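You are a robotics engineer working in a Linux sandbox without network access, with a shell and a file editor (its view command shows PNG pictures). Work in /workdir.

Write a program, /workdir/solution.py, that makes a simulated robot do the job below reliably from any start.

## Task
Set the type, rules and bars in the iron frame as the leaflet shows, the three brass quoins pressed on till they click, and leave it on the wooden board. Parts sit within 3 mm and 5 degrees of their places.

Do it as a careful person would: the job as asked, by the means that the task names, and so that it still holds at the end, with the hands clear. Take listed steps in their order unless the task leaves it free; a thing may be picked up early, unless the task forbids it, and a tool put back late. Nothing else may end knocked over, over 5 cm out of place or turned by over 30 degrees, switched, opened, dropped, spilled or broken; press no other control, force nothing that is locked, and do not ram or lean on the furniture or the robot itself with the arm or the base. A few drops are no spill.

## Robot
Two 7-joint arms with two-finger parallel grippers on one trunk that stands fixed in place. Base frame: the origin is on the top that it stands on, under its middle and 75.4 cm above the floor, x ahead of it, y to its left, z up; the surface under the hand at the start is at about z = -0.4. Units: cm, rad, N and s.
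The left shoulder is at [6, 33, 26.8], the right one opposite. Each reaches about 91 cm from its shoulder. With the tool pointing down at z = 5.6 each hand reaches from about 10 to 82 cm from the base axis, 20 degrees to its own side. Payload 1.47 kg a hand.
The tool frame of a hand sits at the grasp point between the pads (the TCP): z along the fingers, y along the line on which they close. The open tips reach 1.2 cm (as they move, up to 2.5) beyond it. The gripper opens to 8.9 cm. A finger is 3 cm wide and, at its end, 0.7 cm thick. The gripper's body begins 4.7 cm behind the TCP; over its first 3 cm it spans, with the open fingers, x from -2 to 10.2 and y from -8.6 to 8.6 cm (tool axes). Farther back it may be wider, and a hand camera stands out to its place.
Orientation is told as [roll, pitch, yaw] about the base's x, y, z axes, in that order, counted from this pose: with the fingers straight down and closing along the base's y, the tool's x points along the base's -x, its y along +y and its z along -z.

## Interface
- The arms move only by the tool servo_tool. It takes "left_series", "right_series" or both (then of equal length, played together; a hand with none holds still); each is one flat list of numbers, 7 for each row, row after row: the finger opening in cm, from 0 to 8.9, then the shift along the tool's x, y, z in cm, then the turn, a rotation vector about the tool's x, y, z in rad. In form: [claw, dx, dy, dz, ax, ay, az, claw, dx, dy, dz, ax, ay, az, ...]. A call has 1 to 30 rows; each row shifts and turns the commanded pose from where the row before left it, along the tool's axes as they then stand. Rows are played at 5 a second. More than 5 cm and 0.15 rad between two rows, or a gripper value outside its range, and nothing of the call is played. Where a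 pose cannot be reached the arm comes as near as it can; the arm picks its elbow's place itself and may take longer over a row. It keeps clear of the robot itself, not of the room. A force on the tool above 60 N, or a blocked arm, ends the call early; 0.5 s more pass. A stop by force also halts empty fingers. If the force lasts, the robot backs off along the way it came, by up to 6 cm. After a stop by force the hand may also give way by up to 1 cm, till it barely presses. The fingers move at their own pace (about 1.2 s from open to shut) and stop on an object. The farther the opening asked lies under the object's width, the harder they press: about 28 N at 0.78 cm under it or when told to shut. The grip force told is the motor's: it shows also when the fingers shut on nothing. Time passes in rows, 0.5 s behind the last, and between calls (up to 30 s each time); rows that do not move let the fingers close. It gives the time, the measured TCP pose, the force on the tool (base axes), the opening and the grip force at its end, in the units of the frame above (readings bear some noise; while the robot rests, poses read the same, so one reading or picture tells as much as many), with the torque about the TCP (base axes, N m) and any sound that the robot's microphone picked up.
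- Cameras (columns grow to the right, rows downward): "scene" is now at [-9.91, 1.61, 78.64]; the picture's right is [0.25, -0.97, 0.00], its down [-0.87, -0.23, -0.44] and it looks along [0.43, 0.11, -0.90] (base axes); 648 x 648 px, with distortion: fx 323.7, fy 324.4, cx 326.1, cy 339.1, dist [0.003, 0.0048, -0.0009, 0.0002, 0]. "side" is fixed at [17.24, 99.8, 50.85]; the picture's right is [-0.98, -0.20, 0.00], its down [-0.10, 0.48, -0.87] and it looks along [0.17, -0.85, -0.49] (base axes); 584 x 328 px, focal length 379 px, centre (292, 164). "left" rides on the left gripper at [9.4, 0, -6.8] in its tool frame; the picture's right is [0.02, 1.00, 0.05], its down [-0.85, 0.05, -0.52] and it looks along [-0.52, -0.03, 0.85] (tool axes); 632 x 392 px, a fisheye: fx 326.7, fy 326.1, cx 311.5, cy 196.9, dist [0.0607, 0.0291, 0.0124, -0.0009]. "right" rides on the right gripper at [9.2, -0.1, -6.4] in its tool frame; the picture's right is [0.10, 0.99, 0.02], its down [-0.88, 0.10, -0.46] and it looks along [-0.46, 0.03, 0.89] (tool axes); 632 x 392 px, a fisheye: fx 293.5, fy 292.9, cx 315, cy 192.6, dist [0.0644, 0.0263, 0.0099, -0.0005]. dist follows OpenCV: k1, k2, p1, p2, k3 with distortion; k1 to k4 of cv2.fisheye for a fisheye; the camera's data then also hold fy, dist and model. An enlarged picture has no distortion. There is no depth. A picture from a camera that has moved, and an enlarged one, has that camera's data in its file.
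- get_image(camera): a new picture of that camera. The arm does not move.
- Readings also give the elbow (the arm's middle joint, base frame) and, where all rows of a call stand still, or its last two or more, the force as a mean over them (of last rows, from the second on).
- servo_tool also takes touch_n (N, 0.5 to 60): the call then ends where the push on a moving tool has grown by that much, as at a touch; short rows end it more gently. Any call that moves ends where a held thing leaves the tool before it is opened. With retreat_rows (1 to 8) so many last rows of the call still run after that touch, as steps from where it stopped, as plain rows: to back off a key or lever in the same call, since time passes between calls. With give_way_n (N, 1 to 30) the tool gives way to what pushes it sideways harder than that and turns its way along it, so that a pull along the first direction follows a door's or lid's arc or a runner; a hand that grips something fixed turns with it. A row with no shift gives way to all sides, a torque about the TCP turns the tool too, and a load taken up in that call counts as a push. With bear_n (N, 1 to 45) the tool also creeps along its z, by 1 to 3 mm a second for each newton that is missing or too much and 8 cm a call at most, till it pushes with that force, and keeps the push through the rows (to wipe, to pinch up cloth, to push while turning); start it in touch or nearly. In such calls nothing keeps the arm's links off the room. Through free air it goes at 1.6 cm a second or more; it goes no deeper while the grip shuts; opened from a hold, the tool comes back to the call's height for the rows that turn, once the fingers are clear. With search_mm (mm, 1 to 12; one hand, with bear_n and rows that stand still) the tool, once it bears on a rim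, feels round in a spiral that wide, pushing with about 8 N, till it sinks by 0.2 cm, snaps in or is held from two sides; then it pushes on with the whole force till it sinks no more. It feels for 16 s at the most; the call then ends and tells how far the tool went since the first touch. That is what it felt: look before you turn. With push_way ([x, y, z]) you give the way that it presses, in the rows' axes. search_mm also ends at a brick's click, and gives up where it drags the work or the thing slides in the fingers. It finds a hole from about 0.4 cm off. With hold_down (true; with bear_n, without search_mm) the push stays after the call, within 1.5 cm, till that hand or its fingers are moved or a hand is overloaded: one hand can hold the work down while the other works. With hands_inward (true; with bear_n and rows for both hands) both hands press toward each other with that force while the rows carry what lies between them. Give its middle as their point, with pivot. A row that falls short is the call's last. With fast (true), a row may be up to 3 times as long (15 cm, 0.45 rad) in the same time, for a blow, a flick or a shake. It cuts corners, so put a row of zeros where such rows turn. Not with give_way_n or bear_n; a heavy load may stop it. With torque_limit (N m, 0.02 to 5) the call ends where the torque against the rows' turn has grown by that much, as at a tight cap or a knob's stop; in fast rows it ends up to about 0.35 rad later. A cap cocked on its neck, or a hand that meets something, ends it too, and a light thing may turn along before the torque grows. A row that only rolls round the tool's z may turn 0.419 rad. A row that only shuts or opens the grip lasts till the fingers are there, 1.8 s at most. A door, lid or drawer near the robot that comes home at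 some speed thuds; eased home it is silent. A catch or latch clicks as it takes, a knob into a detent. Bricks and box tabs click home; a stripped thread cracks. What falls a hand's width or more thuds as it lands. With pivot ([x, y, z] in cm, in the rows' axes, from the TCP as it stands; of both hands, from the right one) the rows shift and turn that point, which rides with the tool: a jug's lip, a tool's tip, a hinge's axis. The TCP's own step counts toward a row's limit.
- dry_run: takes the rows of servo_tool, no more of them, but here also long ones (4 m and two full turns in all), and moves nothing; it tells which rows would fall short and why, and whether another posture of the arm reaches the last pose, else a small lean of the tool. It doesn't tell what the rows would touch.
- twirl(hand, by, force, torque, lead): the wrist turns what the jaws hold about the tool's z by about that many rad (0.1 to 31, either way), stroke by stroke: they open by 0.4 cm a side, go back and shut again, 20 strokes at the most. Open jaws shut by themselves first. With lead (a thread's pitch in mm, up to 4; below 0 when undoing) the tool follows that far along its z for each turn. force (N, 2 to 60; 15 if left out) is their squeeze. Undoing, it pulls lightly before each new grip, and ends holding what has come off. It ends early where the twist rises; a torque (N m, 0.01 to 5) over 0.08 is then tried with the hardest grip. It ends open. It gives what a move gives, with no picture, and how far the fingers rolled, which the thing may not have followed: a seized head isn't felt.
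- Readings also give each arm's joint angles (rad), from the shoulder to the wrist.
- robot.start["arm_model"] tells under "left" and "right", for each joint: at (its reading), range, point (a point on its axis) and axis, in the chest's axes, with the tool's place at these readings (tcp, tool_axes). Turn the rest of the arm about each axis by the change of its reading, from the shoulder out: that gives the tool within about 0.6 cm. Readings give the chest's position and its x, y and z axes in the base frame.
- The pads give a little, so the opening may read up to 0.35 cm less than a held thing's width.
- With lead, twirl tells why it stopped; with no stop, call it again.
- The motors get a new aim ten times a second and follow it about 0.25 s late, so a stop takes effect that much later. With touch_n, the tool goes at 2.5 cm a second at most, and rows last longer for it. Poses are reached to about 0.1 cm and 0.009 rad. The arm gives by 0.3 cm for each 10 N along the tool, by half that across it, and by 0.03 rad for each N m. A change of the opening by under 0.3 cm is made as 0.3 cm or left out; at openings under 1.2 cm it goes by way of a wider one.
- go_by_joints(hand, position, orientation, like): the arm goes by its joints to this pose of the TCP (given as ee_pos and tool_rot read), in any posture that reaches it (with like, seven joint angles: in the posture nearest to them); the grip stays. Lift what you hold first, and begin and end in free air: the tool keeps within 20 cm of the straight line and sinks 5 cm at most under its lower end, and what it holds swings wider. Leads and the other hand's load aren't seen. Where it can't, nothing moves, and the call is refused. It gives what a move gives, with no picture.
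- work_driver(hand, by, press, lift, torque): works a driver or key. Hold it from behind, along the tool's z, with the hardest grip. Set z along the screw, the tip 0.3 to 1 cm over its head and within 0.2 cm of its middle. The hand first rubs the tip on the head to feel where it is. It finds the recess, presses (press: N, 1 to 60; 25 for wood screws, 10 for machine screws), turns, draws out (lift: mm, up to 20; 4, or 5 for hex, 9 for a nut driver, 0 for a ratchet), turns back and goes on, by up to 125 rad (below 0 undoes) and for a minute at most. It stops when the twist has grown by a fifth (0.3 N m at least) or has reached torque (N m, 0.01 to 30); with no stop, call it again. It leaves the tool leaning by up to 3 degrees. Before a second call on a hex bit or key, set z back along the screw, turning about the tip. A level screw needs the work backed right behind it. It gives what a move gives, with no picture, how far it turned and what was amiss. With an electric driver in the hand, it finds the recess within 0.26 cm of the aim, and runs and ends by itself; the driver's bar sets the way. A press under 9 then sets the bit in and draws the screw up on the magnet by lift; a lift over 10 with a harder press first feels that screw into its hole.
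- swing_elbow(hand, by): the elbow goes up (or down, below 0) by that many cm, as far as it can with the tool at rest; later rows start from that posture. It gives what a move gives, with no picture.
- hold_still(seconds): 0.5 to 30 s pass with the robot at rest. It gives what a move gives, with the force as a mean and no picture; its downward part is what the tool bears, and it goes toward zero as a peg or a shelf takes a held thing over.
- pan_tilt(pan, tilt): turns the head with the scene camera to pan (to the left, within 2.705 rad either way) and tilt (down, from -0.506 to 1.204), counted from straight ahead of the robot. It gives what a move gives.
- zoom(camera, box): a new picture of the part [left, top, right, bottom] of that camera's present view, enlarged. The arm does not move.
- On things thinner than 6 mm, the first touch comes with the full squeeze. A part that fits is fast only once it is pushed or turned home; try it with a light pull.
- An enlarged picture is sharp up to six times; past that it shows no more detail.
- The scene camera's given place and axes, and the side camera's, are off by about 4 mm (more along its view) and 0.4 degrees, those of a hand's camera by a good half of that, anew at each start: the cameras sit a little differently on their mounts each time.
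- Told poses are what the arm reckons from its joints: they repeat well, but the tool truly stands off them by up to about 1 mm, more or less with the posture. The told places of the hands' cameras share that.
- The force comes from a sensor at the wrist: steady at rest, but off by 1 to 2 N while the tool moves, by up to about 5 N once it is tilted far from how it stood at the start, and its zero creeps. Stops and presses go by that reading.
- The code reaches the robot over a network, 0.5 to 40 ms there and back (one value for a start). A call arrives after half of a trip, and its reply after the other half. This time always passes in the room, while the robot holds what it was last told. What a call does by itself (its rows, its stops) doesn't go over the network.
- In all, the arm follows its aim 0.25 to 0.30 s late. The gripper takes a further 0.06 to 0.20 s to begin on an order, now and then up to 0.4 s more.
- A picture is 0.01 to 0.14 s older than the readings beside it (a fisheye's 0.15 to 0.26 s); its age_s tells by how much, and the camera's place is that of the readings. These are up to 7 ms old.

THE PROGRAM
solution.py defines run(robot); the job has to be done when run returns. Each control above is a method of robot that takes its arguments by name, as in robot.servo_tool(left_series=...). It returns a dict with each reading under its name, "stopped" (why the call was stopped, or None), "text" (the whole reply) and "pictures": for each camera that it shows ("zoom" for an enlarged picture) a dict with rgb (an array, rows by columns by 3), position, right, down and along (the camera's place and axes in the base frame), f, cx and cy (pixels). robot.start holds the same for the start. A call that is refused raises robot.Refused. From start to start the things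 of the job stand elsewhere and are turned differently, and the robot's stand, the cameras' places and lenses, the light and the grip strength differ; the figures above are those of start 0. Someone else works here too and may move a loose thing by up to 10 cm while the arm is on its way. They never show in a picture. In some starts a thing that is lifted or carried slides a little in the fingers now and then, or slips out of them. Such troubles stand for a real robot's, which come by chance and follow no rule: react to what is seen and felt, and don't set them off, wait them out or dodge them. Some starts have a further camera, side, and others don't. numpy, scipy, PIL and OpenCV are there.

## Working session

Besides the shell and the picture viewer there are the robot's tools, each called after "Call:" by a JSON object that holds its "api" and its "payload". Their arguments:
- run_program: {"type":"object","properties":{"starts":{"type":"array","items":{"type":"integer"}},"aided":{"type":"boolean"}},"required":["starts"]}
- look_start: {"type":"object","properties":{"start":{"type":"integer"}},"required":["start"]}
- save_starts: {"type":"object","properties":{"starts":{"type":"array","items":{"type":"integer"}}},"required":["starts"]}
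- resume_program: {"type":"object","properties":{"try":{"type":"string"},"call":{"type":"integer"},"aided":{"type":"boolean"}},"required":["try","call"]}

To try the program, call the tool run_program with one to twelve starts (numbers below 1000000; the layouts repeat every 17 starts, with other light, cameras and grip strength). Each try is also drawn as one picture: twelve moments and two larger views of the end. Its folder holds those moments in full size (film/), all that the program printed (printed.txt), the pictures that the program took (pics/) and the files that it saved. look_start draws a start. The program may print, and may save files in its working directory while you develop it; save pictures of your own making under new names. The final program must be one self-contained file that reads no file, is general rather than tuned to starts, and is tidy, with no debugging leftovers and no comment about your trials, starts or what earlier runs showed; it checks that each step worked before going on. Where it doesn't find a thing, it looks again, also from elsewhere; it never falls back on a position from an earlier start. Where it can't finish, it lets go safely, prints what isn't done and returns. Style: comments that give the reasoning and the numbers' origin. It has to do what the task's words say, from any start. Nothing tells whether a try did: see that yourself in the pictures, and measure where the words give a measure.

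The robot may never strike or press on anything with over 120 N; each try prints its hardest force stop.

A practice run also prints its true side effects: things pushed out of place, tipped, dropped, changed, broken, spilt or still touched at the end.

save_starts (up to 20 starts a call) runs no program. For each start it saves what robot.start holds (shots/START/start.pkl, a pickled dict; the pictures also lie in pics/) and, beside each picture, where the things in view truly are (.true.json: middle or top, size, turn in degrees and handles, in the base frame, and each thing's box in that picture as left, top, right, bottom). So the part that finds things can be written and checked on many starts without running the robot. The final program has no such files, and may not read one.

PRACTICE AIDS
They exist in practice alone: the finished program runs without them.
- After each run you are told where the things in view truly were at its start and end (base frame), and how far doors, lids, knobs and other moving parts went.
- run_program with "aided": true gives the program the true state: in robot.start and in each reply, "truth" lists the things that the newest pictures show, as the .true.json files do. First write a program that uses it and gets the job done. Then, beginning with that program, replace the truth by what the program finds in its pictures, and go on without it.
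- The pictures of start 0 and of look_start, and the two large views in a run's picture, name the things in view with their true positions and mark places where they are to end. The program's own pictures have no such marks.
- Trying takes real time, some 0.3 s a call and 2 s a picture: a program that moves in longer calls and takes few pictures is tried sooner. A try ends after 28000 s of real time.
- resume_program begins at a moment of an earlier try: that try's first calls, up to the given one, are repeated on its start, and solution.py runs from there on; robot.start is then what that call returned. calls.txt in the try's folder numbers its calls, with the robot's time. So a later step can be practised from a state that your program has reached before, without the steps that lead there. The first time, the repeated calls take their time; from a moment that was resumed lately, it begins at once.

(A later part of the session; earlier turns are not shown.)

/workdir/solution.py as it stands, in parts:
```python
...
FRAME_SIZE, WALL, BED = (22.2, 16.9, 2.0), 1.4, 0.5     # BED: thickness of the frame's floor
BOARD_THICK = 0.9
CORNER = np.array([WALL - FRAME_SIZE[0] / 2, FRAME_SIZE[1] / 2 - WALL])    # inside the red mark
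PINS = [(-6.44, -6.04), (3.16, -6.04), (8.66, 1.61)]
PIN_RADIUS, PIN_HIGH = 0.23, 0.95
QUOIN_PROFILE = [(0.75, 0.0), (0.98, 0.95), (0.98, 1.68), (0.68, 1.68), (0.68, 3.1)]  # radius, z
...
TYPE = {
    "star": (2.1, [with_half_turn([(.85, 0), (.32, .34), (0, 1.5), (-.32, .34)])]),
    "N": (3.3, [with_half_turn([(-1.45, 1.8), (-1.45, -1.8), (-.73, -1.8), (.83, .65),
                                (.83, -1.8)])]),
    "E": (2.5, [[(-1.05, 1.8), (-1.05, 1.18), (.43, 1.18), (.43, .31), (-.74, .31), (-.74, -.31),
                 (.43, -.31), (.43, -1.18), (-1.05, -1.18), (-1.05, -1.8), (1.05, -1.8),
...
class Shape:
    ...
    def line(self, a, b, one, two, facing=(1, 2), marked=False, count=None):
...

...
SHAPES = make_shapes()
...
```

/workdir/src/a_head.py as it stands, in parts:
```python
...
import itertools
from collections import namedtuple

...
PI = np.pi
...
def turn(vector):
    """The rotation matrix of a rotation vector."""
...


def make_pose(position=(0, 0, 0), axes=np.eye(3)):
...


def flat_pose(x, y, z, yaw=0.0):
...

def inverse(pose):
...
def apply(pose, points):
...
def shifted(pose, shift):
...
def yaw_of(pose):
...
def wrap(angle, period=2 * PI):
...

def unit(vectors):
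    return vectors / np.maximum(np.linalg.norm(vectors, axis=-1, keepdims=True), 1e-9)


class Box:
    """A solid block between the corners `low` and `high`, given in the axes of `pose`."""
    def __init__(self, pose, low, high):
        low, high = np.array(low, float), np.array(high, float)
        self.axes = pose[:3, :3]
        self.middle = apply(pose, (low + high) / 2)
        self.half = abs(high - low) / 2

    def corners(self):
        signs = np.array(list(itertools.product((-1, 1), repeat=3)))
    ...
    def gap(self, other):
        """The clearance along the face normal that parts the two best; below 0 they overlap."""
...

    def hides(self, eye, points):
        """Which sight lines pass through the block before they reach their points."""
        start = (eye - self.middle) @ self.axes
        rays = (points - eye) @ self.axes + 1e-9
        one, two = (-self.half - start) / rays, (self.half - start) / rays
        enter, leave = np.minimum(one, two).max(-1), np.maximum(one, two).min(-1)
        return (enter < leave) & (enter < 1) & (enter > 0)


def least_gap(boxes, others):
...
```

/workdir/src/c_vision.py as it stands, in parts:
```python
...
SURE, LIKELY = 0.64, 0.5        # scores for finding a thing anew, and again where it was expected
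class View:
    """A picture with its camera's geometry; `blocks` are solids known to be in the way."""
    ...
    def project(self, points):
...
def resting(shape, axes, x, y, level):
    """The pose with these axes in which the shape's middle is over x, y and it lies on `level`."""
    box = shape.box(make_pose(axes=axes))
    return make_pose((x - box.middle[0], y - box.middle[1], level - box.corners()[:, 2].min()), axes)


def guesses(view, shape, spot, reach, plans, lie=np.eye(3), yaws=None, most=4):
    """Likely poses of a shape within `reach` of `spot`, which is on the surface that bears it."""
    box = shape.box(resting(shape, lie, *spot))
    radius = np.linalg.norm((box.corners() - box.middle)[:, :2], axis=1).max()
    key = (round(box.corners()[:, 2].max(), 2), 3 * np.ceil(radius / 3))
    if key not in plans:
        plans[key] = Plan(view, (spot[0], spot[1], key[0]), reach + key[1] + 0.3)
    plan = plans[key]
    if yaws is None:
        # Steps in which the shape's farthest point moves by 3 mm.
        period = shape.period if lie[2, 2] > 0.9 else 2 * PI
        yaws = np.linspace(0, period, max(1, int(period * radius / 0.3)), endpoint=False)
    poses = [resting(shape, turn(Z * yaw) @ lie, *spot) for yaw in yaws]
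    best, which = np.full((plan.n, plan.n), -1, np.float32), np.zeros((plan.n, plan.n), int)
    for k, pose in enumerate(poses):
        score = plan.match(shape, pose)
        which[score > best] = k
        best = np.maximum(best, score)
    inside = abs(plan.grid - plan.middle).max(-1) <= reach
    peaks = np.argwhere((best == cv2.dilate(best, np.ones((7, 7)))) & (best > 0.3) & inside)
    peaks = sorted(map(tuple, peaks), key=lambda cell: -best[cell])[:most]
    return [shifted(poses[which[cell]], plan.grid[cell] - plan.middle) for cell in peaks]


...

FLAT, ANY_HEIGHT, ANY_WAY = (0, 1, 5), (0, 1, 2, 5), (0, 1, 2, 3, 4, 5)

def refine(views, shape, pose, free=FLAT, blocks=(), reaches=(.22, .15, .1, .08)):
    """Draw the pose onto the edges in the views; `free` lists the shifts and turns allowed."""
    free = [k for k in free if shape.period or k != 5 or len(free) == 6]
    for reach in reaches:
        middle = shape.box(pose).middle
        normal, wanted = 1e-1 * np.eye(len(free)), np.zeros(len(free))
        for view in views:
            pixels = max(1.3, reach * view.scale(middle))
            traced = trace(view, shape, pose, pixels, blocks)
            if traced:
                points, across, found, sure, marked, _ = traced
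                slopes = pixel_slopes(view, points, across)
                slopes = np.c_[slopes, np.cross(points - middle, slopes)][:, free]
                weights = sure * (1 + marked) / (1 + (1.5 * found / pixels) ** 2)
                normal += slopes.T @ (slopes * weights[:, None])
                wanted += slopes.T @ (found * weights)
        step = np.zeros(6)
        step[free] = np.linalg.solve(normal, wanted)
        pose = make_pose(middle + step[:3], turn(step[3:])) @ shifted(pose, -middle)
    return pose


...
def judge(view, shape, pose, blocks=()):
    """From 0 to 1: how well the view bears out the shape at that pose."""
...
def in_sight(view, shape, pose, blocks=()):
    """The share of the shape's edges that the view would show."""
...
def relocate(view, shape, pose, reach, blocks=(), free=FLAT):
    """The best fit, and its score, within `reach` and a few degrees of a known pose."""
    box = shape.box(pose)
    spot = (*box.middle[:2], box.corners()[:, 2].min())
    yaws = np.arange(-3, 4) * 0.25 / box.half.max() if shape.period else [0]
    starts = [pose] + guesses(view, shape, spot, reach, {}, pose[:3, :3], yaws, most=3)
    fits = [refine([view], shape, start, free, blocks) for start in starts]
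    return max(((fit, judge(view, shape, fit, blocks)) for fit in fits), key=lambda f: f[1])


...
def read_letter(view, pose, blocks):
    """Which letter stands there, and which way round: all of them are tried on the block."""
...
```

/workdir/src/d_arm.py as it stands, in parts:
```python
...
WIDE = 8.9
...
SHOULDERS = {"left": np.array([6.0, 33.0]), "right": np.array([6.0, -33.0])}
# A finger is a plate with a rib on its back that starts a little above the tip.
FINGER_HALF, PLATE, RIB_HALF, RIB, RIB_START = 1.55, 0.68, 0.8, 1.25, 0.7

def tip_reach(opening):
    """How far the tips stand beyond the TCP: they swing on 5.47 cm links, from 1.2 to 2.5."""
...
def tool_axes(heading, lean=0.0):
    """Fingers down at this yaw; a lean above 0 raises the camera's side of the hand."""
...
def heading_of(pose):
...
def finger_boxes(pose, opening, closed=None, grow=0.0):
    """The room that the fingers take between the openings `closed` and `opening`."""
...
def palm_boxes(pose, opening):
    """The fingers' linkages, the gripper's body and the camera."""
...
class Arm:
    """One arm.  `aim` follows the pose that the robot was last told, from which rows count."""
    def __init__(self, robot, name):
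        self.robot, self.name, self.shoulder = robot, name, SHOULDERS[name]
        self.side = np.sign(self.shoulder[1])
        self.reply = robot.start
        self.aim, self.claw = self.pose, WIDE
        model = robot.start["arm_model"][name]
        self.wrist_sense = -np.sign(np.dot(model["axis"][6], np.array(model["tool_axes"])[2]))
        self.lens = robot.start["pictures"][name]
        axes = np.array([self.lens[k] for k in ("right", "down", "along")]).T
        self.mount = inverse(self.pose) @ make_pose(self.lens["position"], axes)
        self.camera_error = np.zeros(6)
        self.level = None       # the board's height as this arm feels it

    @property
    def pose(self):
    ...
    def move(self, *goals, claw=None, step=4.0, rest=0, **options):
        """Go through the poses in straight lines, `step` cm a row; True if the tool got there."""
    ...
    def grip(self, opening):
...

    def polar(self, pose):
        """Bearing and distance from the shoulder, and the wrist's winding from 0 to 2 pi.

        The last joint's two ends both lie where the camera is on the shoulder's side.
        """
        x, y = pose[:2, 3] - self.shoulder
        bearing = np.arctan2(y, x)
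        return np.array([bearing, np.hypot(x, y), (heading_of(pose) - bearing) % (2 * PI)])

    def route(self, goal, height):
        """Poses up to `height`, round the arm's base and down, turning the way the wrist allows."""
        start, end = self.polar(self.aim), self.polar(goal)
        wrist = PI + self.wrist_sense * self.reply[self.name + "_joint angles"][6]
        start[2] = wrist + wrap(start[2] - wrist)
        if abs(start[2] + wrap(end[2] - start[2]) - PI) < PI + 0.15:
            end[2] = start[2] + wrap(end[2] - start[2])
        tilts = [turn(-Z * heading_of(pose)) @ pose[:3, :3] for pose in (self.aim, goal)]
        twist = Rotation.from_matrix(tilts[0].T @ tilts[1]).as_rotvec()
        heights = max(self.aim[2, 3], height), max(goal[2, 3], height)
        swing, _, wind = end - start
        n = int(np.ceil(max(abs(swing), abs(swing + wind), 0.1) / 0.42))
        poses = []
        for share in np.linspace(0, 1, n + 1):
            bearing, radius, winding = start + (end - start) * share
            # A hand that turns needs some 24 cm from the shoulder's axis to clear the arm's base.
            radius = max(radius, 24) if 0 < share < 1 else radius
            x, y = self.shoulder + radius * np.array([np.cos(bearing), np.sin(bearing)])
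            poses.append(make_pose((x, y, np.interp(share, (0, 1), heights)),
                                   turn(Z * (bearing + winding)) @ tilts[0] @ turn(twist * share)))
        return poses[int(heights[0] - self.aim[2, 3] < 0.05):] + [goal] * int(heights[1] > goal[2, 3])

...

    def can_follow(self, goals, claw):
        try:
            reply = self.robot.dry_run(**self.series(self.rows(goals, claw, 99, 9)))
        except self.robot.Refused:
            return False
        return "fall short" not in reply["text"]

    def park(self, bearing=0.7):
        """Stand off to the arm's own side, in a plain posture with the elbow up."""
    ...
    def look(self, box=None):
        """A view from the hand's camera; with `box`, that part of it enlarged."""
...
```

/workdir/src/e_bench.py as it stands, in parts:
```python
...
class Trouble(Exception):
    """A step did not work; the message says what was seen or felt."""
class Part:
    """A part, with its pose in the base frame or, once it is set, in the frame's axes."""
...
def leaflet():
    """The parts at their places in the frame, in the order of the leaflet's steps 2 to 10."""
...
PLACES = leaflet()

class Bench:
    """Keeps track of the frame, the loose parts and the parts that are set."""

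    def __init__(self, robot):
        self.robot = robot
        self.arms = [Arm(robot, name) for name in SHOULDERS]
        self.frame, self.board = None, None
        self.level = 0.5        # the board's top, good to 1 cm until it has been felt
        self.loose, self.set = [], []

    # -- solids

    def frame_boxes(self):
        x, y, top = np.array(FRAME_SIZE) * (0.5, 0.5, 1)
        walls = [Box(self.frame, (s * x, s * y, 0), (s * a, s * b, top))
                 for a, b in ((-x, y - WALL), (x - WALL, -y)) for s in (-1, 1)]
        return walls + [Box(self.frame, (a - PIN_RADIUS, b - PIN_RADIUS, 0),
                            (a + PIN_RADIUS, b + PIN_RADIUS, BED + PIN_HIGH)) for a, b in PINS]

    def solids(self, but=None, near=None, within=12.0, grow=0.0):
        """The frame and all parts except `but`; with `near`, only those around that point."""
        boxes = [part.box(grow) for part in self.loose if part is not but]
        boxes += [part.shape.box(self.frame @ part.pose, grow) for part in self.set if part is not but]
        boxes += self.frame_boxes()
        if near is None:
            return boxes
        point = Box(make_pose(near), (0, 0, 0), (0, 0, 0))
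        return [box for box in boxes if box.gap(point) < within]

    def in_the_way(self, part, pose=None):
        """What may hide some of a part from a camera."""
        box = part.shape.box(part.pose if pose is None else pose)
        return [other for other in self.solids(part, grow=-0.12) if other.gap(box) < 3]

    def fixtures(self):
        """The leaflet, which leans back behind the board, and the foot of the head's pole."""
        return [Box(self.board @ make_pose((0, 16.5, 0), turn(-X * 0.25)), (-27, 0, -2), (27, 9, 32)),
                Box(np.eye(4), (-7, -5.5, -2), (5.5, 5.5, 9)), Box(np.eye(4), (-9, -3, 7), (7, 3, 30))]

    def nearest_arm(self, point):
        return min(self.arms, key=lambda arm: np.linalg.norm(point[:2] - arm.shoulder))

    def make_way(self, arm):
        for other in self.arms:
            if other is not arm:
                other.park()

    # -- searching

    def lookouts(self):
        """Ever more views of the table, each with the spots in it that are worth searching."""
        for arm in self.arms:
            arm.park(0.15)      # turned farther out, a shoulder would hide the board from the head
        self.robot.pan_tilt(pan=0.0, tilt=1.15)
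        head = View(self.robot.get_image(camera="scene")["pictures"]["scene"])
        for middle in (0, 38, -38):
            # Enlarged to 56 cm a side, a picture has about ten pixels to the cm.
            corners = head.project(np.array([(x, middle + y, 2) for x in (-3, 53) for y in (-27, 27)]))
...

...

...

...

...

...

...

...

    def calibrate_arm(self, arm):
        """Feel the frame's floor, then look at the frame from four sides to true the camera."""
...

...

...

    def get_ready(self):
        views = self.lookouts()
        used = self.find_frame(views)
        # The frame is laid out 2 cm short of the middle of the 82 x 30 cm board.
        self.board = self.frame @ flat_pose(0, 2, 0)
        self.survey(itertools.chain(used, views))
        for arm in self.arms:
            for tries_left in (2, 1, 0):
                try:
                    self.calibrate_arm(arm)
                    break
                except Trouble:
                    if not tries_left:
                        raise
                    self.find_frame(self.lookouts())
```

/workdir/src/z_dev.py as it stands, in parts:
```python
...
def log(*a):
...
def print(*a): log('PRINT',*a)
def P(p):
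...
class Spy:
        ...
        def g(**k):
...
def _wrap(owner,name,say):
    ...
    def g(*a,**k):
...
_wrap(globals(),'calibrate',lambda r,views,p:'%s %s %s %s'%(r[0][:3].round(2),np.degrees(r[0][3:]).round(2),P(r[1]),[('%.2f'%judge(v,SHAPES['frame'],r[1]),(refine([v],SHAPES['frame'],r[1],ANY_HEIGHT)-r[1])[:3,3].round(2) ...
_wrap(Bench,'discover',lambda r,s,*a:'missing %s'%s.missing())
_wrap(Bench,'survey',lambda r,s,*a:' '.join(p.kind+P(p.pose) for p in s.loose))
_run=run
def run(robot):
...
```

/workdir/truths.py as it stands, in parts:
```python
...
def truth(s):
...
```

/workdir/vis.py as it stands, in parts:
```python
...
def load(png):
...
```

```bash
cd /workdir && python3 - <<'E'
def sub(f,a,b):
    s=open(f).read(); assert s.count(a)==1,(f,a,s.count(a)); open(f,'w').write(s.replace(a,b))
f='src/a_head.py'
sub(f,"from collections import namedtuple","from collections import Counter, namedtuple")
sub(f,'''def unit(vectors):''','''def mismatch(one, two):
    """The distance and the angle between two poses."""
    return (np.linalg.norm(one[:3, 3] - two[:3, 3]),
            Rotation.from_matrix(one[:3, :3].T @ two[:3, :3]).magnitude())


def unit(vectors):''')
sub(f,'''    def hides(self, eye, points):''','''    def distance(self, points):
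        outside = abs((points - self.middle) @ self.axes) - self.half
        return np.linalg.norm(np.maximum(outside, 0), axis=-1)

    def hides(self, eye, points):''')
sub(f,'''        self.half = abs(high - low) / 2
''','''        self.half = abs(high - low) / 2
        self.foot, self.top = self.middle[2] + np.array([-1, 1]) * (abs(self.axes[2]) @ self.half)
''')
f='src/c_vision.py'
sub(f,"level - box.corners()[:, 2].min()), axes)","level - box.foot), axes)")
sub(f,"round(box.corners()[:, 2].max(), 2)","round(box.top, 2)")
sub(f,"spot = (*box.middle[:2], box.corners()[:, 2].min())","spot = (*box.middle[:2], box.foot)")
sub(f,"FLAT, ANY_HEIGHT, ANY_WAY = (0, 1, 5), (0, 1, 2, 5), (0, 1, 2, 3, 4, 5)",'''# The motions that a fit may use, each a shift and a turn.
ANY_WAY = np.eye(6)
FLAT, ANY_HEIGHT = ANY_WAY[[0, 1, 5]], ANY_WAY[[0, 1, 2, 5]]''')
sub(f,'''    """Draw the pose onto the edges in the views; `free` lists the shifts and turns allowed."""
    free = [k for k in free if shape.period or k != 5 or len(free) == 6]
''','''    """Draw the pose onto the edges in the views by the motions listed in `free`."""
    if not shape.period:
        spin = np.r_[0, 0, 0, pose[:3, 2]]
        free = free - np.outer(free @ spin, spin)
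''')
sub(f,"np.cross(points - middle, slopes)][:, free]","np.cross(points - middle, slopes)] @ free.T")
sub(f,'''        step = np.zeros(6)
        step[free] = np.linalg.solve(normal, wanted)
''','''        step = np.linalg.solve(normal, wanted) @ free
''')
f='src/d_arm.py'
sub(f,"1.55, 0.68, 0.8, 1.25, 0.7","1.5, 0.68, 0.8, 1.25, 0.78")
sub(f,'''        self.level = None       # the board's height as this arm feels it
''','''        self.level = None       # the board's height as this arm feels it
        self.fixtures = []      # tall things to keep clear of on the way
''')
s=open(f).read()
a=s.index("    def route(self"); b=s.index("    def can_follow")
s=s[:a]+'''    def turning_spot(self, position):
        """The nearest place at which the hand can turn right round.

        The camera sweeps 11 cm about the tool, 6 cm above the TCP, and the arm's
        own base leaves it room from some 24 cm off the shoulder's axis.
        """
        steps = np.mgrid[-25:26, -25:26, :1].reshape(3, -1).T
        spots = position + steps
        free = np.linalg.norm(spots[:, :2] - self.shoulder, axis=1) > 24
        free &= (steps[:, 0] >= 0) | (spots[:, 0] > self.shoulder[0])
        for box in self.fixtures:
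            free &= box.distance(spots + 6 * Z) > 12.5
        return spots[np.argmin(np.linalg.norm(steps, axis=1) + 99 * ~free)]

    def route(self, goal, height):
        """Poses up to `height`, round the arm's base and down, turning the way the wrist allows."""
        up, over = (shifted(pose, Z * max(0, height - pose[2, 3])) for pose in (self.aim, goal))
        start, end = self.polar(up), self.polar(over)
        wrist = PI + self.wrist_sense * self.reply[self.name + "_joint angles"][6]
        start[2] = wrist + wrap(start[2] - wrist)
        if abs(start[2] + wrap(end[2] - start[2]) - PI) < PI + 0.15:
            end[2] = start[2] + wrap(end[2] - start[2])
        tilts = [turn(-Z * heading_of(pose)) @ pose[:3, :3] for pose in (up, over)]
        twist = Rotation.from_matrix(tilts[0].T @ tilts[1]).as_rotvec()
        swing, _, wind = end - start
        poses = [self.aim, up]
        if mismatch(up, over)[0] > 8 or abs(swing + wind) > 0.3:
            n = int(np.ceil(max(abs(swing), abs(swing + wind), 0.1) / 0.42))
            for share in np.linspace(0, 1, n + 1):
                bearing, radius, winding = start + (end - start) * share
                x, y = self.shoulder + radius * np.array([np.cos(bearing), np.sin(bearing)])
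                spot = np.array([x, y, np.interp(share, (0, 1), (up[2, 3], over[2, 3]))])
                axes = turn(Z * (bearing + winding)) @ tilts[0] @ turn(twist * share)
                poses.append(make_pose(self.turning_spot(spot), axes))
        poses += [over, goal]
        return [pose for last, pose in zip(poses, poses[1:]) if sum(mismatch(last, pose)) > 1e-3]

    def travel(self, goal, height, claw=None, step=4.0):
        # Two rows of rest, because a picture is up to a quarter second older than the readings.
        return self.move(*self.route(goal, height), claw=claw, step=step, rest=2)

'''+s[b:]
open(f,'w').write(s)

f='src/e_bench.py'
s=open(f).read()
a=s.index("class Bench:")
s=s[:a]+'''class Bench:
    """Keeps track of the frame, the loose parts and the parts that are set."""

    def __init__(self, robot):
        self.robot = robot
        self.arms = [Arm(robot, name) for name in SHOULDERS]
        self.frame, self.board, self.fixtures = None, None, []
        self.level = 0.5        # the board's top, good to 1 cm until it has been felt
        self.head_error = np.zeros(3)
        self.loose, self.set = [], []

    # -- solids

    def frame_boxes(self):
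        x, y, top = np.array(FRAME_SIZE) * (0.5, 0.5, 1)
        walls = [Box(self.frame, (s * x, s * y, 0), (s * a, s * b, top))
                 for a, b in ((-x, y - WALL), (x - WALL, -y)) for s in (-1, 1)]
        return walls + [Box(self.frame, (a - PIN_RADIUS, b - PIN_RADIUS, 0),
                            (a + PIN_RADIUS, b + PIN_RADIUS, BED + PIN_HIGH)) for a, b in PINS]

    def contents(self, frame, grow=0.0):
        return [part.shape.box(frame @ part.pose, grow) for part in self.set]

    def solids(self, near, within, but=None, grow=0.0):
        """The pieces of the frame and the parts, except `but`, that lie around a point."""
        parts = self.loose + self.set
        boxes = [part.box(grow) for part in self.loose] + self.contents(self.frame, grow)
        boxes = [box for box, part in zip(boxes, parts) if part is not but] + self.frame_boxes()
        return [box for box in boxes if box.distance(near) < within]

    def in_the_way(self, part, pose):
        """What may hide some of a part at that pose from a camera."""
        box = part.shape.box(pose)
        return [other for other in self.solids(box.middle, 12, part, -0.12) if other.gap(box) < 3]

    def in_frame(self, point):
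        return (abs(apply(inverse(self.frame), point)[:2]) < abs(CORNER)).all()

    def make_way(self, arm):
        for other in self.arms:
            if other is not arm:
                other.park()

    # -- searching; each view comes with the spots in it to search, and how far around them

    def head_views(self):
        for arm in self.arms:
            arm.park(0.15)      # turned farther out, a shoulder would hide the board from the head
        self.robot.pan_tilt(pan=0.0, tilt=1.15)
        head, views = View(self.robot.get_image(camera="scene")["pictures"]["scene"]), []
        for middle in (0, 38, -38):
            # Enlarged to 56 cm a side, a picture has about ten pixels to the cm.
            corners = head.project(np.array([(x, middle + y, 2) for x in (-3, 53) for y in (-27, 27)]))
            box = np.clip([corners.min(0), corners.max(0)], 0, head.log.shape[1::-1])
            picture = self.robot.zoom(camera="scene", box=box.ravel().tolist())["pictures"]["zoom"]
            views.append((View(picture), [(x, middle + y) for x in (12, 38) for y in (-11, 11)], 13))
        return views

    def hand_views(self):
        """The arms' bases hide what lies behind them, so the hands look back from outside."""
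        for bearing in (0.45, -0.35, 1.2, -1.1):
            for arm in self.arms:
                out = turn(Z * arm.side * bearing) @ X
                self.make_way(arm)
                arm.travel(make_pose((*(arm.shoulder + 27 * out[:2]), 26),
                                     tool_axes(arm.side * bearing + PI)), 20, WIDE)
                rows, columns = arm.lens["rgb"].shape[:2]
                view = arm.look([0.2 * columns, 0.0, 0.8 * columns, 0.6 * rows])
                yield view, [arm.shoulder + (far * out + aside * np.cross(Z, out))[:2]
                             for far in (13, 30) for aside in (-9, 9)], 11

    def find_frame(self, views):
        shape = SHAPES["frame"]
        for view, spots, reach in itertools.chain(views, self.hand_views()):
            starts = [pose @ flat_pose(0, 0, 0, yaw) for spot in spots for yaw in (0, PI)
                      for pose in guesses(view, shape, (*spot, self.level), reach, {}, most=2)]
            fits = [refine([view], shape, pose, FLAT, self.contents(pose, 0.1)) for pose in starts]
            scores = [judge(view, shape, pose, self.contents(pose, 0.1)) for pose in fits]
            if max(scores, default=0) > SURE:
                return fits[np.argmax(scores)]
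        raise Trouble("the iron frame is nowhere to be seen")

    def missing(self):
        return Counter(p.kind for p in PLACES) - Counter(p.kind for p in self.loose + self.set)

    def has_room(self, part):
        """Whether a part could lie there; what shows behind the board is print on the leaflet."""
        box = part.box()
        x, y, _ = apply(inverse(self.board), box.middle)
        return (y < 16 or abs(x) > 27) and least_gap([box], self.solids(box.middle, 9, part)) > -0.45

    def discover(self, view, spots, reach):
        """Search a view for upright parts that are not accounted for."""
        found = []
        for spot in spots:
            plans = {}
            for kind in self.missing():
                for pose in guesses(view, SHAPES[kind], (*spot, self.level), reach, plans, most=6):
                    part = Part(kind, pose)
                    if self.has_room(part):
                        blocks = self.in_the_way(part, pose)
                        part.pose = refine([view], part.shape, pose, FLAT, blocks)
                        found.append((judge(view, part.shape, part.pose, blocks), part, blocks))
        # A bar fits on a rule, and the short bar on the long one: the richer shape goes first.
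        found.sort(key=lambda f: -f[0] - 0.12 * bool(f[1].shape.ink) - 0.015 * f[1].shape.size[0])
        for score, part, blocks in found:
            if score > SURE and self.has_room(part):
                if part.kind in TYPE:
                    part = Part(*read_letter(view, part.pose, blocks))
                if part.kind in self.missing():
                    self.loose.append(part)

    def survey(self, views):
        """Find the frame and all loose parts afresh, beginning with these views from the head."""
        seen = self.find_frame(views)
        # The head's camera may be a centimetre off; the frame, as the hands saw it, tells how.
        distance, angle = mismatch(seen, self.frame)
        if distance < 1.5 and angle < 0.04:
            self.head_error = (self.frame - seen)[:3, 3]
        else:
            self.frame = shifted(seen, self.head_error)
        for view, _, _ in views:
            view.eye += self.head_error
        self.loose = []
        for view, spots, reach in itertools.chain(views, self.hand_views()):
            self.discover(view, spots, reach)
            if not self.missing():
                break

    # -- looking closely

    def follow_frame(self, arm, view, blocks=()):
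        """Measure the frame anew in a hand's view."""
        shape, pose = SHAPES["frame"], shifted(self.frame, Z * (arm.level - self.frame[2, 3]))
        beside = [part.box(0.1) for part in self.loose if part.box().gap(shape.box(pose)) < 3]
        pose, score = relocate(view, shape, pose, 1.5, [*blocks, *beside, *self.contents(pose, 0.1)])
        if score < LIKELY:
            raise Trouble("the frame is not where it was")
        self.frame = pose

    def measure(self, arm, view, part):
        """Measure a loose part anew in a hand's view; False if it is not there."""
        blocks = self.in_the_way(part, part.pose)
        pose, _ = relocate(view, part.shape, part.pose, 1.2, blocks, ANY_HEIGHT)
        # Its size in the picture tells its height well enough to choose what it stands on.
        box = part.shape.box(pose)
        levels = arm.level + np.array([BED] if self.in_frame(box.middle) else [0, -BOARD_THICK])
        ray = box.middle - view.eye
        pose = shifted(pose, ray / ray[2] * min(levels - box.foot, key=abs))
        pose = refine([view], part.shape, pose, FLAT, blocks)
        if judge(view, part.shape, pose, blocks) < LIKELY:
            return False
        part.pose = pose
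        return True

    def inspect(self, arm, part):
        """Look at a loose part and what lies round it."""
        view = arm.look()
        if not self.measure(arm, view, part):
            raise Trouble(f"the {part.kind} is not where it was")
        if part.kind in TYPE:
            kind, part.pose = read_letter(view, part.pose, self.in_the_way(part, part.pose))
            if kind != part.kind:
                raise Trouble(f"what was taken for the {part.kind} is the {kind}")
        for other in self.loose:
            if (other is not part and other.box().gap(part.box()) < 3.5
                    and in_sight(view, other.shape, other.pose) > 0.7):
                self.measure(arm, view, other)

    # -- getting ready

'''+s[s.index("    def calibrate_arm"):s.index("    def get_ready")]+'''    def get_ready(self):
        views = self.head_views()
        self.frame = self.find_frame(views)
        # The frame is laid out 2 cm short of the middle of the 82 x 30 cm board, and the leaflet
        # leans back behind that.  The other fixtures are the head's pole and its foot.
        self.board = self.frame @ flat_pose(0, 2, 0)
        self.fixtures = [
            Box(self.board @ make_pose((0, 16.5, 0), turn(-X * 0.25)), (-27, 0, -2), (27, 9, 32)),
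            Box(np.eye(4), (-9, -3, 7), (7, 3, 30)), Box(np.eye(4), (-7, -5.5, -2), (5.5, 5.5, 9))]
        for arm in self.arms:
            arm.fixtures = self.fixtures
            for tries_left in (2, 1, 0):
                try:
                    self.calibrate_arm(arm)
                    break
                except Trouble:
                    if not tries_left:
                        raise
                    views = self.head_views()
                    self.frame = self.find_frame(views)
        self.board[2, 3] = self.level
        self.survey(views)


'''
open(f,'w').write(s)
E
cat > src/f_job.py <<'E'
# ---------------------------------------------------------------- the job

SQUEEZE = 0.8       # so far under a part's width the jaws press with their full 28 N
RELEASE = 0.36      # just over the least change of the opening that the jaws make
TOUCH = 3.5         # clear of the force reading's 2 N of error, a third of what shifts the frame
CLEAR = 4.0         # over the board; the tallest part stands 3.6 cm high in the frame
HOMEWARD = (-X, Y)  # the ways to the red corner, in the frame's axes

Grasp = namedtuple("Grasp", "arm pose width opening goal")


def holds(part):
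    """Ways to take a part from above: what speaks against each, the tool's pose, the width."""
    box = part.box()
    if part.kind == "quoin":
        radius, shoulder = QUOIN_PROFILE[3]
        sides = [(heading, 2 * radius, 0) for heading in np.arange(12) * PI / 6]
        tips = box.foot + shoulder + 0.25
    else:
        length, width, _ = part.shape.size
        sides = [(yaw_of(part.pose) + k * PI / 2, (width, length)[k % 2], 1 if length < 5 else 3)
                 for k in range(0, 4, 1 if length < 5 else 2)]
        # The fingers find no room beside a bar at its place, so they take only its top.
        tips = box.top - 0.65 if "bar" in part.kind else box.foot + 0.55
    for heading, width, play in sides:
        for lean in (0, 0.25, -0.25, 0.5, -0.5, 0.8):
            axes = tool_axes(heading, lean)
            for along in np.unique(np.linspace(-play, play, 5)):
                pad = (*box.middle[:2], tips + FINGER_HALF * abs(np.sin(lean)) + 0.6 * np.cos(lean))
                position = pad + turn(Z * heading) @ X * along - axes[:, 2] * (tip_reach(width) - 0.6)
                yield 3 * abs(lean) + 0.5 * abs(along), make_pose(position, axes), width


class Job(Bench):
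    """Sets the parts one after the other."""

    # -- taking a part

    def choose_grasp(self, part, goals, tried):
        """The best grasp from which the part can be brought to one of the goals."""
        middle = part.box().middle
        solids = self.solids(middle, 14, part) + self.fixtures
        if part.box().foot < self.level - BOARD_THICK / 2:
            solids.append(Box(self.board, (-41, -15, -BOARD_THICK), (41, 15, 0)))
        beside = [box for box in solids if box.distance(middle) < 8]
        options = []
        for drawback, pose, width in holds(part):
            room = least_gap(finger_boxes(pose, width), beside)
            opening = width + min(room, 1.2)    # half of the room on either face of a finger
            if room < 0.3 or least_gap(palm_boxes(pose, opening), solids) < 0.5:
                continue
            for arm, goal in itertools.product(self.arms, goals):
                end = goal @ inverse(part.pose) @ pose
                cost = drawback + 3 * max(0, 0.9 - room) + arm.effort(pose, end)
                options.append((cost, end, Grasp(arm, pose, width, opening, goal)))
        for _, end, grasp in sorted(options, key=lambda option: option[0]):
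            if self.reaches(grasp.arm, grasp.pose, tried) and self.reaches(grasp.arm, end, tried):
                return grasp
        raise Trouble(f"no hand can get at the {part.kind}")

    def reaches(self, arm, pose, tried):
        """Whether the arm can come down to the pose; `tried` keeps the answers for like poses."""
        for other, earlier, answer in tried:
            distance, angle = mismatch(earlier, pose)
            if other is arm and distance < 1.2 and angle < 0.1:
                return answer
        self.make_way(arm)
        tried.append((arm, pose, arm.can_follow(arm.route(pose, pose[2, 3] + 6), 5)))
        return tried[-1][2]

    def take(self, part, goals):
        """Look at the part on the way down, till it stays where it is expected, and grip it."""
        tried, height = [], 6.0
        grasp = self.choose_grasp(part, goals, tried)
        for _ in range(6):
            arm, last = grasp.arm, grasp
            self.make_way(arm)
            over = shifted(grasp.pose, Z * height)
            if not arm.travel(over, over[2, 3], grasp.opening):
                raise Trouble(f"the hand did not get over the {part.kind}")
            self.inspect(arm, part)
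            grasp = self.choose_grasp(part, goals, tried)
            distance, angle = mismatch(last.pose, grasp.pose)
            same = grasp.arm is arm and distance < 1.5 and angle < 0.2
            if same and height < 6:
                break
            height = 3.0 if same else 6.0
        else:
            raise Trouble(f"the looks at the {part.kind} do not agree")
        if not arm.move(shifted(grasp.pose, Z * 2.6), grasp.pose, claw=grasp.opening, step=0.5,
                        touch_n=TOUCH):
            raise Trouble(f"the fingers met something on the way down to the {part.kind}")
        arm.grip(grasp.width - SQUEEZE)
        if not arm.holds(grasp.width):
            arm.grip(grasp.opening)
            raise Trouble(f"the fingers did not close on the {part.kind}")
        return grasp

    # -- bringing it to the frame

    def carry(self, grasp, part, goal):
        """Bring the part over the goal and look how it sits in the fingers; gives that pose."""
        arm = grasp.arm
        hold = inverse(grasp.pose) @ part.pose
        height = self.level + CLEAR + grasp.pose[2, 3] - part.box().foot
        over = goal @ inverse(hold)
        over[2, 3] = height
        self.loose.remove(part)
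        if not arm.travel(over, height, step=2.5) or not arm.holds(grasp.width):
            raise Trouble(f"the {part.kind} did not come along")
        view, tool = arm.look(), arm.pose
        # Between flat pads a part can only slide along them and turn about the closing line.
        sliding = np.array([[*tool[:3, 0], 0, 0, 0], [*tool[:3, 2], 0, 0, 0], [0, 0, 0, *tool[:3, 1]]])
        pose, score = relocate(view, part.shape, tool @ hold, 1.0, (), sliding)
        self.follow_frame(arm, view, [part.shape.box(pose, 0.1)])
        return inverse(tool) @ pose if score > LIKELY else hold

    def berth(self, grasp, hold, shape, home):
        """Where to let a part down so that the fingers have room, and how far it can then slide.

        Gives the two poses of the tool.
        """
        tool = self.frame @ home @ inverse(hold)
        closing, across = sorted((self.frame[:3, :3] @ way for way in HOMEWARD),
                                 key=lambda way: -abs(way @ tool[:3, 1]))
        solids = self.solids(tool[:3, 3], 10)

        def room(pose, fingers=True):
            boxes = finger_boxes(pose, grasp.width + RELEASE, grasp.width) if fingers else []
            return least_gap([shape.box(pose @ hold), *boxes], solids)

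        if shape.stuff == "hardwood":
            return [shifted(tool, -0.6 * closing - 0.2 * across)] * 2
        _, back, aside = max((min(room(shifted(tool, -a * closing - b * across)), 0.22)
                              - 0.03 * (a + b), a, b)
                             for a in np.arange(1.5, 2.4, 0.05) for b in np.arange(0.25, 2.4, 0.1))
        down = shifted(tool, -back * closing - aside * across)
        return shifted(down, -0.15 * across), shifted(down, 0.22 * across)

    def set_down(self, grasp, part, home):
        arm = grasp.arm
        hold = self.carry(grasp, part, self.frame @ shifted(home, (0.8, -0.8, 0)))
        down, beside = self.berth(grasp, hold, part.shape, home)
        arm.move(shifted(down, Z * 3), step=1.5)
        arm.move(shifted(down, Z * 0.4), shifted(down, -Z * 0.3), step=(0.5, 0.15), touch_n=TOUCH)
        if part.shape.stuff != "hardwood":
            if abs(arm.pose[2, 3] - down[2, 3]) > 0.35:
                raise Trouble(f"the {part.kind} did not come down to the frame's floor")
            arm.move(shifted(arm.aim, (beside - down)[:3, 3] + 0.06 * Z), step=0.15, touch_n=TOUCH)
        part.pose = resting(part.shape, (self.frame @ home)[:3, :3], *(arm.pose @ hold)[:2, 3],
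                            arm.level + BED)
        self.loose.append(part)
        arm.grip(grasp.width + RELEASE)
        arm.move(shifted(arm.aim, Z * 3.5), step=1.0)

    # -- sliding it home

    def stroke(self, arm, part, place, way):
        """The tool's poses at the start and the end of a push with the inside of one finger.

        The hand is tipped so that the other finger passes over the type, and only
        the edge of the tip bears on the part, low enough not to topple it.
        """
        way = self.frame[:3, :3] @ way
        box, aside = part.box(), np.cross(way, Z)
        thick = box.half[np.argmax(abs(way @ box.axes))]
        askew = np.sort(abs(way @ box.axes))[1]
        lead = 0.3 + FINGER_HALF * askew
        length = lead + (apply(self.frame, place.pose[:3, 3]) - box.middle) @ way
        solids, options = self.solids(box.middle, 12, part), []
        for side, (high, tip), shift in itertools.product(
                (-1, 1), ((0.55, 0.31), (0.9, 0.26), (1.25, 0.2)), (0, .4, -.4, .8, -.8, 1.2, -1.2)):
            axes = turn(aside * tip) @ tool_axes(np.arctan2(-side * way[0], side * way[1]))
            edge = np.r_[box.middle[:2], box.foot + high] - way * (thick + lead) + aside * shift
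            start = make_pose(edge - axes @ (0, -side * WIDE / 2, tip_reach(WIDE)), axes)
            room = min(least_gap(finger_boxes(shifted(start, way * gone), WIDE), solids)
                       for gone in (0, max(0, length - 0.3)))
            options.append((0.2 * (high + abs(shift)) - 5 * min(room, 0.25) + arm.effort(start), start))
        start = min(options, key=lambda option: option[0])[1]
        return start, shifted(start, way * (length + 0.12))

    def offsets(self, part, place):
        """How far a part in the frame still has to go along the two ways home, and its twist."""
        pose = inverse(self.frame) @ part.pose
        twist = wrap(yaw_of(pose) - yaw_of(place.pose), part.shape.period)
        return np.array(HOMEWARD) @ (place.pose - pose)[:3, 3], twist

    def slide_home(self, arm, part, place):
        way = HOMEWARD[np.argmax(self.offsets(part, place)[0])]
        over = shifted(self.stroke(arm, part, place, way)[0], Z * 3.5)
        arm.travel(over, over[2, 3], WIDE)
        for _ in range(6):
            view = arm.look()
            self.follow_frame(arm, view)
            if not self.measure(arm, view, part):
                raise Trouble(f"the {part.kind} is not where it was put")
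            gaps, twist = self.offsets(part, place)
            log("    GAPS", part.kind, gaps.round(2), np.degrees(twist).round(1))
            if gaps.max() < 0.2 and abs(twist) < 0.04:
                return
            way = HOMEWARD[np.argmax(gaps)]
            start, end = self.stroke(arm, part, place, way)
            if not (arm.move(*arm.route(shifted(start, Z * 2.4), start[2, 3] + 3.5))
                    and arm.move(start, step=0.5, touch_n=TOUCH)):
                raise Trouble(f"the finger did not get behind the {part.kind}")
            forward = self.frame[:3, :3] @ way
            arm.move(shifted(end, -0.4 * forward), end, step=(0.35, 0.15), touch_n=TOUCH)
            short = (end - arm.pose)[:3, 3] @ forward - 0.12
            part.pose = shifted(part.pose, forward * (gaps.max() - max(short, 0)))
            back = shifted(arm.aim, -0.3 * forward)
            arm.move(back, shifted(back, Z * 3.5), step=1.5, rest=2)
        raise Trouble(f"the {part.kind} does not go home")

    # -- locking up

    def press_on(self, grasp, part, home):
        arm = grasp.arm
        hold = self.carry(grasp, part, self.frame @ home)
        tool = make_pose(arm.aim[:3, 3] + (self.frame @ home - arm.aim @ hold)[:3, 3], arm.aim[:3, :3])
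        arm.move(shifted(tool, Z * 3), shifted(tool, Z * (PIN_HIGH + 0.15)), step=0.5, touch_n=TOUCH)
        log("    QUOIN seat z", tool[:3, 3].round(2))
        arm.look()
        arm.move(tool, step=0.15, touch_n=TOUCH)
        arm.move(rest=10, bear_n=40, search_mm=3)
        log({k: v for k, v in arm.reply.items() if not k.startswith(("left", "right", "chest", "head", "text"))})
        arm.grip(grasp.width + 0.6)
        arm.move(shifted(arm.aim, Z * 4), step=1.0, rest=2)
        part.pose = self.frame @ home
        self.loose.append(part)
        view = arm.look()
        self.follow_frame(arm, view)
        self.measure(arm, view, part)

    def set_part(self, place):
        parts = [part for part in self.loose if part.kind == place.kind]
        if not parts:
            raise Trouble(f"the {place.kind} is nowhere to be seen")
        part = min(parts, key=lambda p: mismatch(p.pose, self.frame)[0])
        period = place.shape.period or PI / 3
        homes = [place.pose @ flat_pose(0, 0, 0, yaw) for yaw in np.arange(0, 6, period)]
        grasp = self.take(part, [self.frame @ home for home in homes])
        home = inverse(self.frame) @ grasp.goal
        if place.kind == "quoin":
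            self.press_on(grasp, part, home)
        else:
            self.set_down(grasp, part, home)
            self.slide_home(grasp.arm, part, place)
        self.loose.remove(part)
        self.set.append(Part(part.kind, inverse(self.frame) @ part.pose))

    def let_go(self):
        for arm in self.arms:
            arm.grip(arm.opening + 0.6)
            arm.move(shifted(arm.aim, Z * max(0, self.level + 10 - arm.aim[2, 3])), step=1.5)


def run(robot):
    job = Job(robot)
    job.get_ready()
    troubles = 0
    for place in PLACES:
        while troubles < 3:
            try:
                log("=====", place.kind)
                job.set_part(place)
                break
            except Trouble as trouble:
                troubles += 1
                print(trouble)
                for arm in job.arms: arm.look()
                job.let_go()
                job.survey(job.head_views())
    job.head_views()
E
python3 - <<'E'
def sub(f,a,b):
    s=open(f).read(); assert s.count(a)==1,(f,a,s.count(a)); open(f,'w').write(s.replace(a,b))
f='/workdir/src/d_arm.py'
sub(f,'''    def polar(self, pose):''','''    def holds(self, width):
        # The pads give, so the opening reads up to 0.35 cm short.
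        return -0.45 < self.opening - width < 0.2

    def polar(self, pose):''')
sub(f,'''    def turning_spot(self''','''    def effort(self, *poses):
        """A price for visiting the poses: for reach, for turning and for nearing the wrist's ends."""
        _, radii, windings = np.transpose([self.polar(pose) for pose in (self.aim, *poses)])
        return (radii[1] / 10 + 0.15 * abs(np.diff(windings)).sum()
                + 4 * np.maximum(abs(windings[1:] - PI) - 2.7, 0).sum())

    def turning_spot(self''')
f='/workdir/src/z_dev.py'
sub(f,"'missing %s'%s.missing()","'missing %s'%list(s.missing().elements())")
sub(f,"_run=run","""_wrap(Job,'choose_grasp',lambda r,s,p,*a:'%s h%.0f tilt%.0f w%.1f o%.2f %s'%(r.arm.name,np.degrees(heading_of(r.pose)),np.degrees(np.arcsin(r.pose[2,0])),r.width,r.opening,P(p.pose)))
_wrap(Job,'carry',lambda r,s,g,p,*a:'slid %s %s'%((r-inverse(g.pose)@p.pose)[:3,3].round(2),np.degrees(mismatch(r,inverse(g.pose)@p.pose)[1]).round(1)))
_run=run""")
E
echo 'cat src/[a-y]_*.py src/z_dev.py > solution.py && python3 -m py_compile solution.py' > b.sh; sh b.sh; python3 -m pyflakes solution.py 2>&1 | head
```

```text
python3.13: No module named pyflakes
```

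```bash
cd /workdir && cat > t4.py <<'E'
import pickle,time,glob
for f in sorted(glob.glob('src/[a-y]_*.py')): exec(open(f).read())
from truths import truth
def nm(t): return {'star ornament':'star','wooden rule':'rule','iron frame':'frame'}.get(t['name'],t['name'][-1].upper())
class R:
    Refused=KeyError
    def dry_run(s,**k): assert len(list(k.values())[0])<=210; return {'text':''}
def setup(s):
    r=R(); r.start=pickle.load(open(f'shots/{s}/start.pkl','rb')); j=Job(r)
    for t in truth(s):
        if 'centre' not in t: continue
        p=flat_pose(*t['centre'][:2],t['foot_top_z'][0],np.radians(t['yaw']))
        if nm(t)=='frame': j.frame=p; j.level=p[2,3]
        else: j.loose.append(Part(nm(t),p))
    j.board=j.frame@flat_pose(0,2,0)
    j.fixtures=[Box(j.board @ make_pose((0, 16.5, 0), turn(-X * 0.25)), (-27, 0, -2), (27, 9, 32)),Box(np.eye(4), (-9, -3, 7), (7, 3, 30)), Box(np.eye(4), (-7, -5.5, -2), (5.5, 5.5, 9))]
    for a in j.arms: a.fixtures=j.fixtures; a.level=j.level
    return j
if __name__=='__main__':
  for s in range(17):
    j=setup(s); o=[]; t0=time.time()
    for place in PLACES:
        ps=[p for p in j.loose if p.kind==place.kind]
        if not ps: ps=[Part(place.kind,j.frame@flat_pose(45,0,0))]; j.loose+=ps
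        part=min(ps,key=lambda p:mismatch(p.pose,j.frame)[0])
        homes=[place.pose@flat_pose(0,0,0,y) for y in np.arange(0,6,place.shape.period or PI/3)]
        try:
            g=j.choose_grasp(part,[j.frame@h for h in homes],[])
            if g.opening-g.width<.7 or abs(g.pose[2,0])>.1: o.append('%s:%.2f/%.0f'%(part.kind,g.opening-g.width,np.degrees(np.arcsin(g.pose[2,0]))))
            j.loose.remove(part)
            if s==0 and part.kind!='quoin':
                hold=inverse(g.pose)@part.pose; d,b=j.berth(g,hold,part.shape,inverse(j.frame)@g.goal)
                part.pose=d@hold; g0=j.offsets(part,place)[0]; part.pose=b@hold; gaps=j.offsets(part,place)[0]
                st,en=j.stroke(g.arm,part,place,HOMEWARD[np.argmax(gaps)])
                print(part.kind,g.width,g0.round(2),gaps.round(2),'tip',np.degrees(np.arcsin(st[2,1])).round(),round(least_gap(finger_boxes(st,WIDE),j.solids(st[:3,3],15)),2))
        except Trouble as e: o.append('FAIL '+part.kind); j.loose.remove(part)
        j.set.append(place)
    print(s,round(time.time()-t0),' '.join(o))
E
python3 t4.py
```

```text
Traceback (most recent call last):
  File "/workdir/t4.py", line 28, in <module>
    g=j.choose_grasp(part,[j.frame@h for h in homes],[])
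  File "<string>", line 57, in choose_grasp
  File "<string>", line 67, in reaches
  File "<string>", line 81, in make_way
  File "<string>", line 179, in park
  File "<string>", line 164, in travel
  File "<string>", line 91, in move
AttributeError: 'R' object has no attribute 'servo_tool'
```

```bash
cd /workdir && sed -i 's/^class R:/Arm.park=lambda *a:None\nclass R:/' t4.py && python3 t4.py
```

```text
rule 0.8 [0.4  1.65] [0.03 1.65] tip 18.0 1.62
star 2.1 [1.65 0.4 ] [1.65 0.03] tip -18.0 0.63
N 3.3 [1.65 0.4 ] [1.65 0.03] tip -18.0 0.63
E 4.2 [0.7  1.65] [0.33 1.65] tip 18.0 1.74
P 4.2 [0.5  1.65] [0.13 1.65] tip 18.0 1.74
O 4.2 [0.4  1.65] [0.03 1.65] tip 18.0 1.74
star 2.1 [1.65 0.4 ] [1.65 0.03] tip -11.0 0.27
rule 0.8 [0.4  1.65] [0.03 1.65] tip 18.0 0.98
O 4.2 [0.4  1.65] [0.03 1.65] tip 11.0 0.27
I 4.2 [1.2  1.65] [0.83 1.65] tip 11.0 0.27
D 3.1 [1.65 0.4 ] [1.65 0.03] tip -18.0 0.63
U 4.2 [0.4  1.65] [0.03 1.65] tip 18.0 0.51
T 2.75 [1.65 0.4 ] [1.65 0.03] tip -18.0 0.63
S 2.55 [1.65 0.4 ] [1.65 0.03] tip -11.0 0.27
rule 0.8 [0.4  1.65] [0.03 1.65] tip 11.0 0.27
long bar 1.2 [0.2 0.6] [0.2 0.6] tip 11.0 0.27
short bar 1.2 [0.6 0.2] [0.6 0.2] tip 11.0 0.2
0 5 rule:0.58/0
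1 1 
2 1 N:0.67/0 star:1.20/29
3 1 
4 1 U:1.15/-14
5 1 
6 1 
7 1 
8 1 
9 1 
10 1 
11 1 
12 1 rule:0.47/0 N:1.20/-14
13 1 
14 1 
15 1 star:0.68/-14
16 1 star:1.20/29
```

Call:
{"api": "run_program", "payload": {"starts": [7]}}

```text
start 7: the program ran to its end; ended at 74 s after 39 calls; force stops 0; side effects: none; picture: runs/008_start7/film.png
truly, at the start (base frame, cm): iron frame middle [28.5, 4.7, 1.2], turned -91.0 degrees; wooden board top [30.5, 4.7, -0.7], turned -91.0 degrees; wooden rule middle [39.5, -17.9, 1.4], turned 89.0 degrees; star ornament middle [29.1, 26.0, 1.4], turned 97.0 degrees; wood letter n middle [37.6, 32.4, 1.4], turned -178.0 degrees; wood letter e middle [43.5, 4.5, 1.4], turned 173.0 degrees; wood letter p middle [43.7, 16.1, 1.4], turned 80.0 degrees; wood letter o middle [39.0, 19.7, 1.4], turned 95.0 degrees; star ornament middle [20.6, 27.4, 1.4], turned 76.0 degrees; wooden rule middle [35.7, -16.7, 1.4], turned 89.0 degrees; wood letter o middle [21.2, 38.8, 1.4], turned 33.0 degrees; wood letter i middle [22.4, 20.4, 1.4], turned -91.0 degrees; wood letter d middle [30.3, 20.2, 1.4], turned -91.0 degrees; wood letter u middle [39.4, 39.4, 1.4], turned -178.0 degrees; wood letter t middle [39.9, 25.8, 1.4], turned -98.0 degrees; wood letter s middle [21.0, 32.3, 1.4], turned -117.0 degrees
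truly, at the end (base frame, cm): iron frame middle [28.5, 4.7, 1.2], turned -91.0 degrees; wooden board top [30.5, 4.7, -0.7], turned -91.0 degrees; wooden rule middle [39.5, -17.9, 1.4], turned 89.0 degrees; star ornament middle [29.1, 26.0, 1.4], turned 97.0 degrees; wood letter n middle [37.6, 32.4, 1.4], turned -178.0 degrees; wood letter e middle [43.5, 4.5, 1.4], turned 173.0 degrees; wood letter p middle [43.7, 16.1, 1.4], turned 80.0 degrees; wood letter o middle [39.0, 19.7, 1.4], turned 95.0 degrees; star ornament middle [20.6, 27.4, 1.4], turned 76.0 degrees; wooden rule middle [35.7, -16.7, 1.4], turned 89.0 degrees; wood letter o middle [21.2, 38.8, 1.4], turned 33.0 degrees; wood letter i middle [22.4, 20.4, 1.4], turned -91.0 degrees; wood letter d middle [30.3, 20.2, 1.4], turned -91.0 degrees; wood letter u middle [39.4, 39.4, 1.4], turned -178.0 degrees; wood letter t middle [39.9, 25.8, 1.4], turned -98.0 degrees; wood letter s middle [21.0, 32.3, 1.4], turned -117.0 degrees
CRASH n run
    try: _run(Spy(robot))
         ~~~~^^^^^^^^^^^^
  File "solution.py", line 1299, in run
    job.get_ready()
    ~~~~~~~~~~~~~^^
  File "solution.py", line 1030, in get_ready
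    self.calibrate_arm(arm)
    ~~~~~~~~~~~~~~~~~~^^^^^
  File "solution.py", line 998, in calibrate_arm
    raise Trouble("the frame is not where it was seen")
<run_path>.Trouble: the frame is not where it was seen
```

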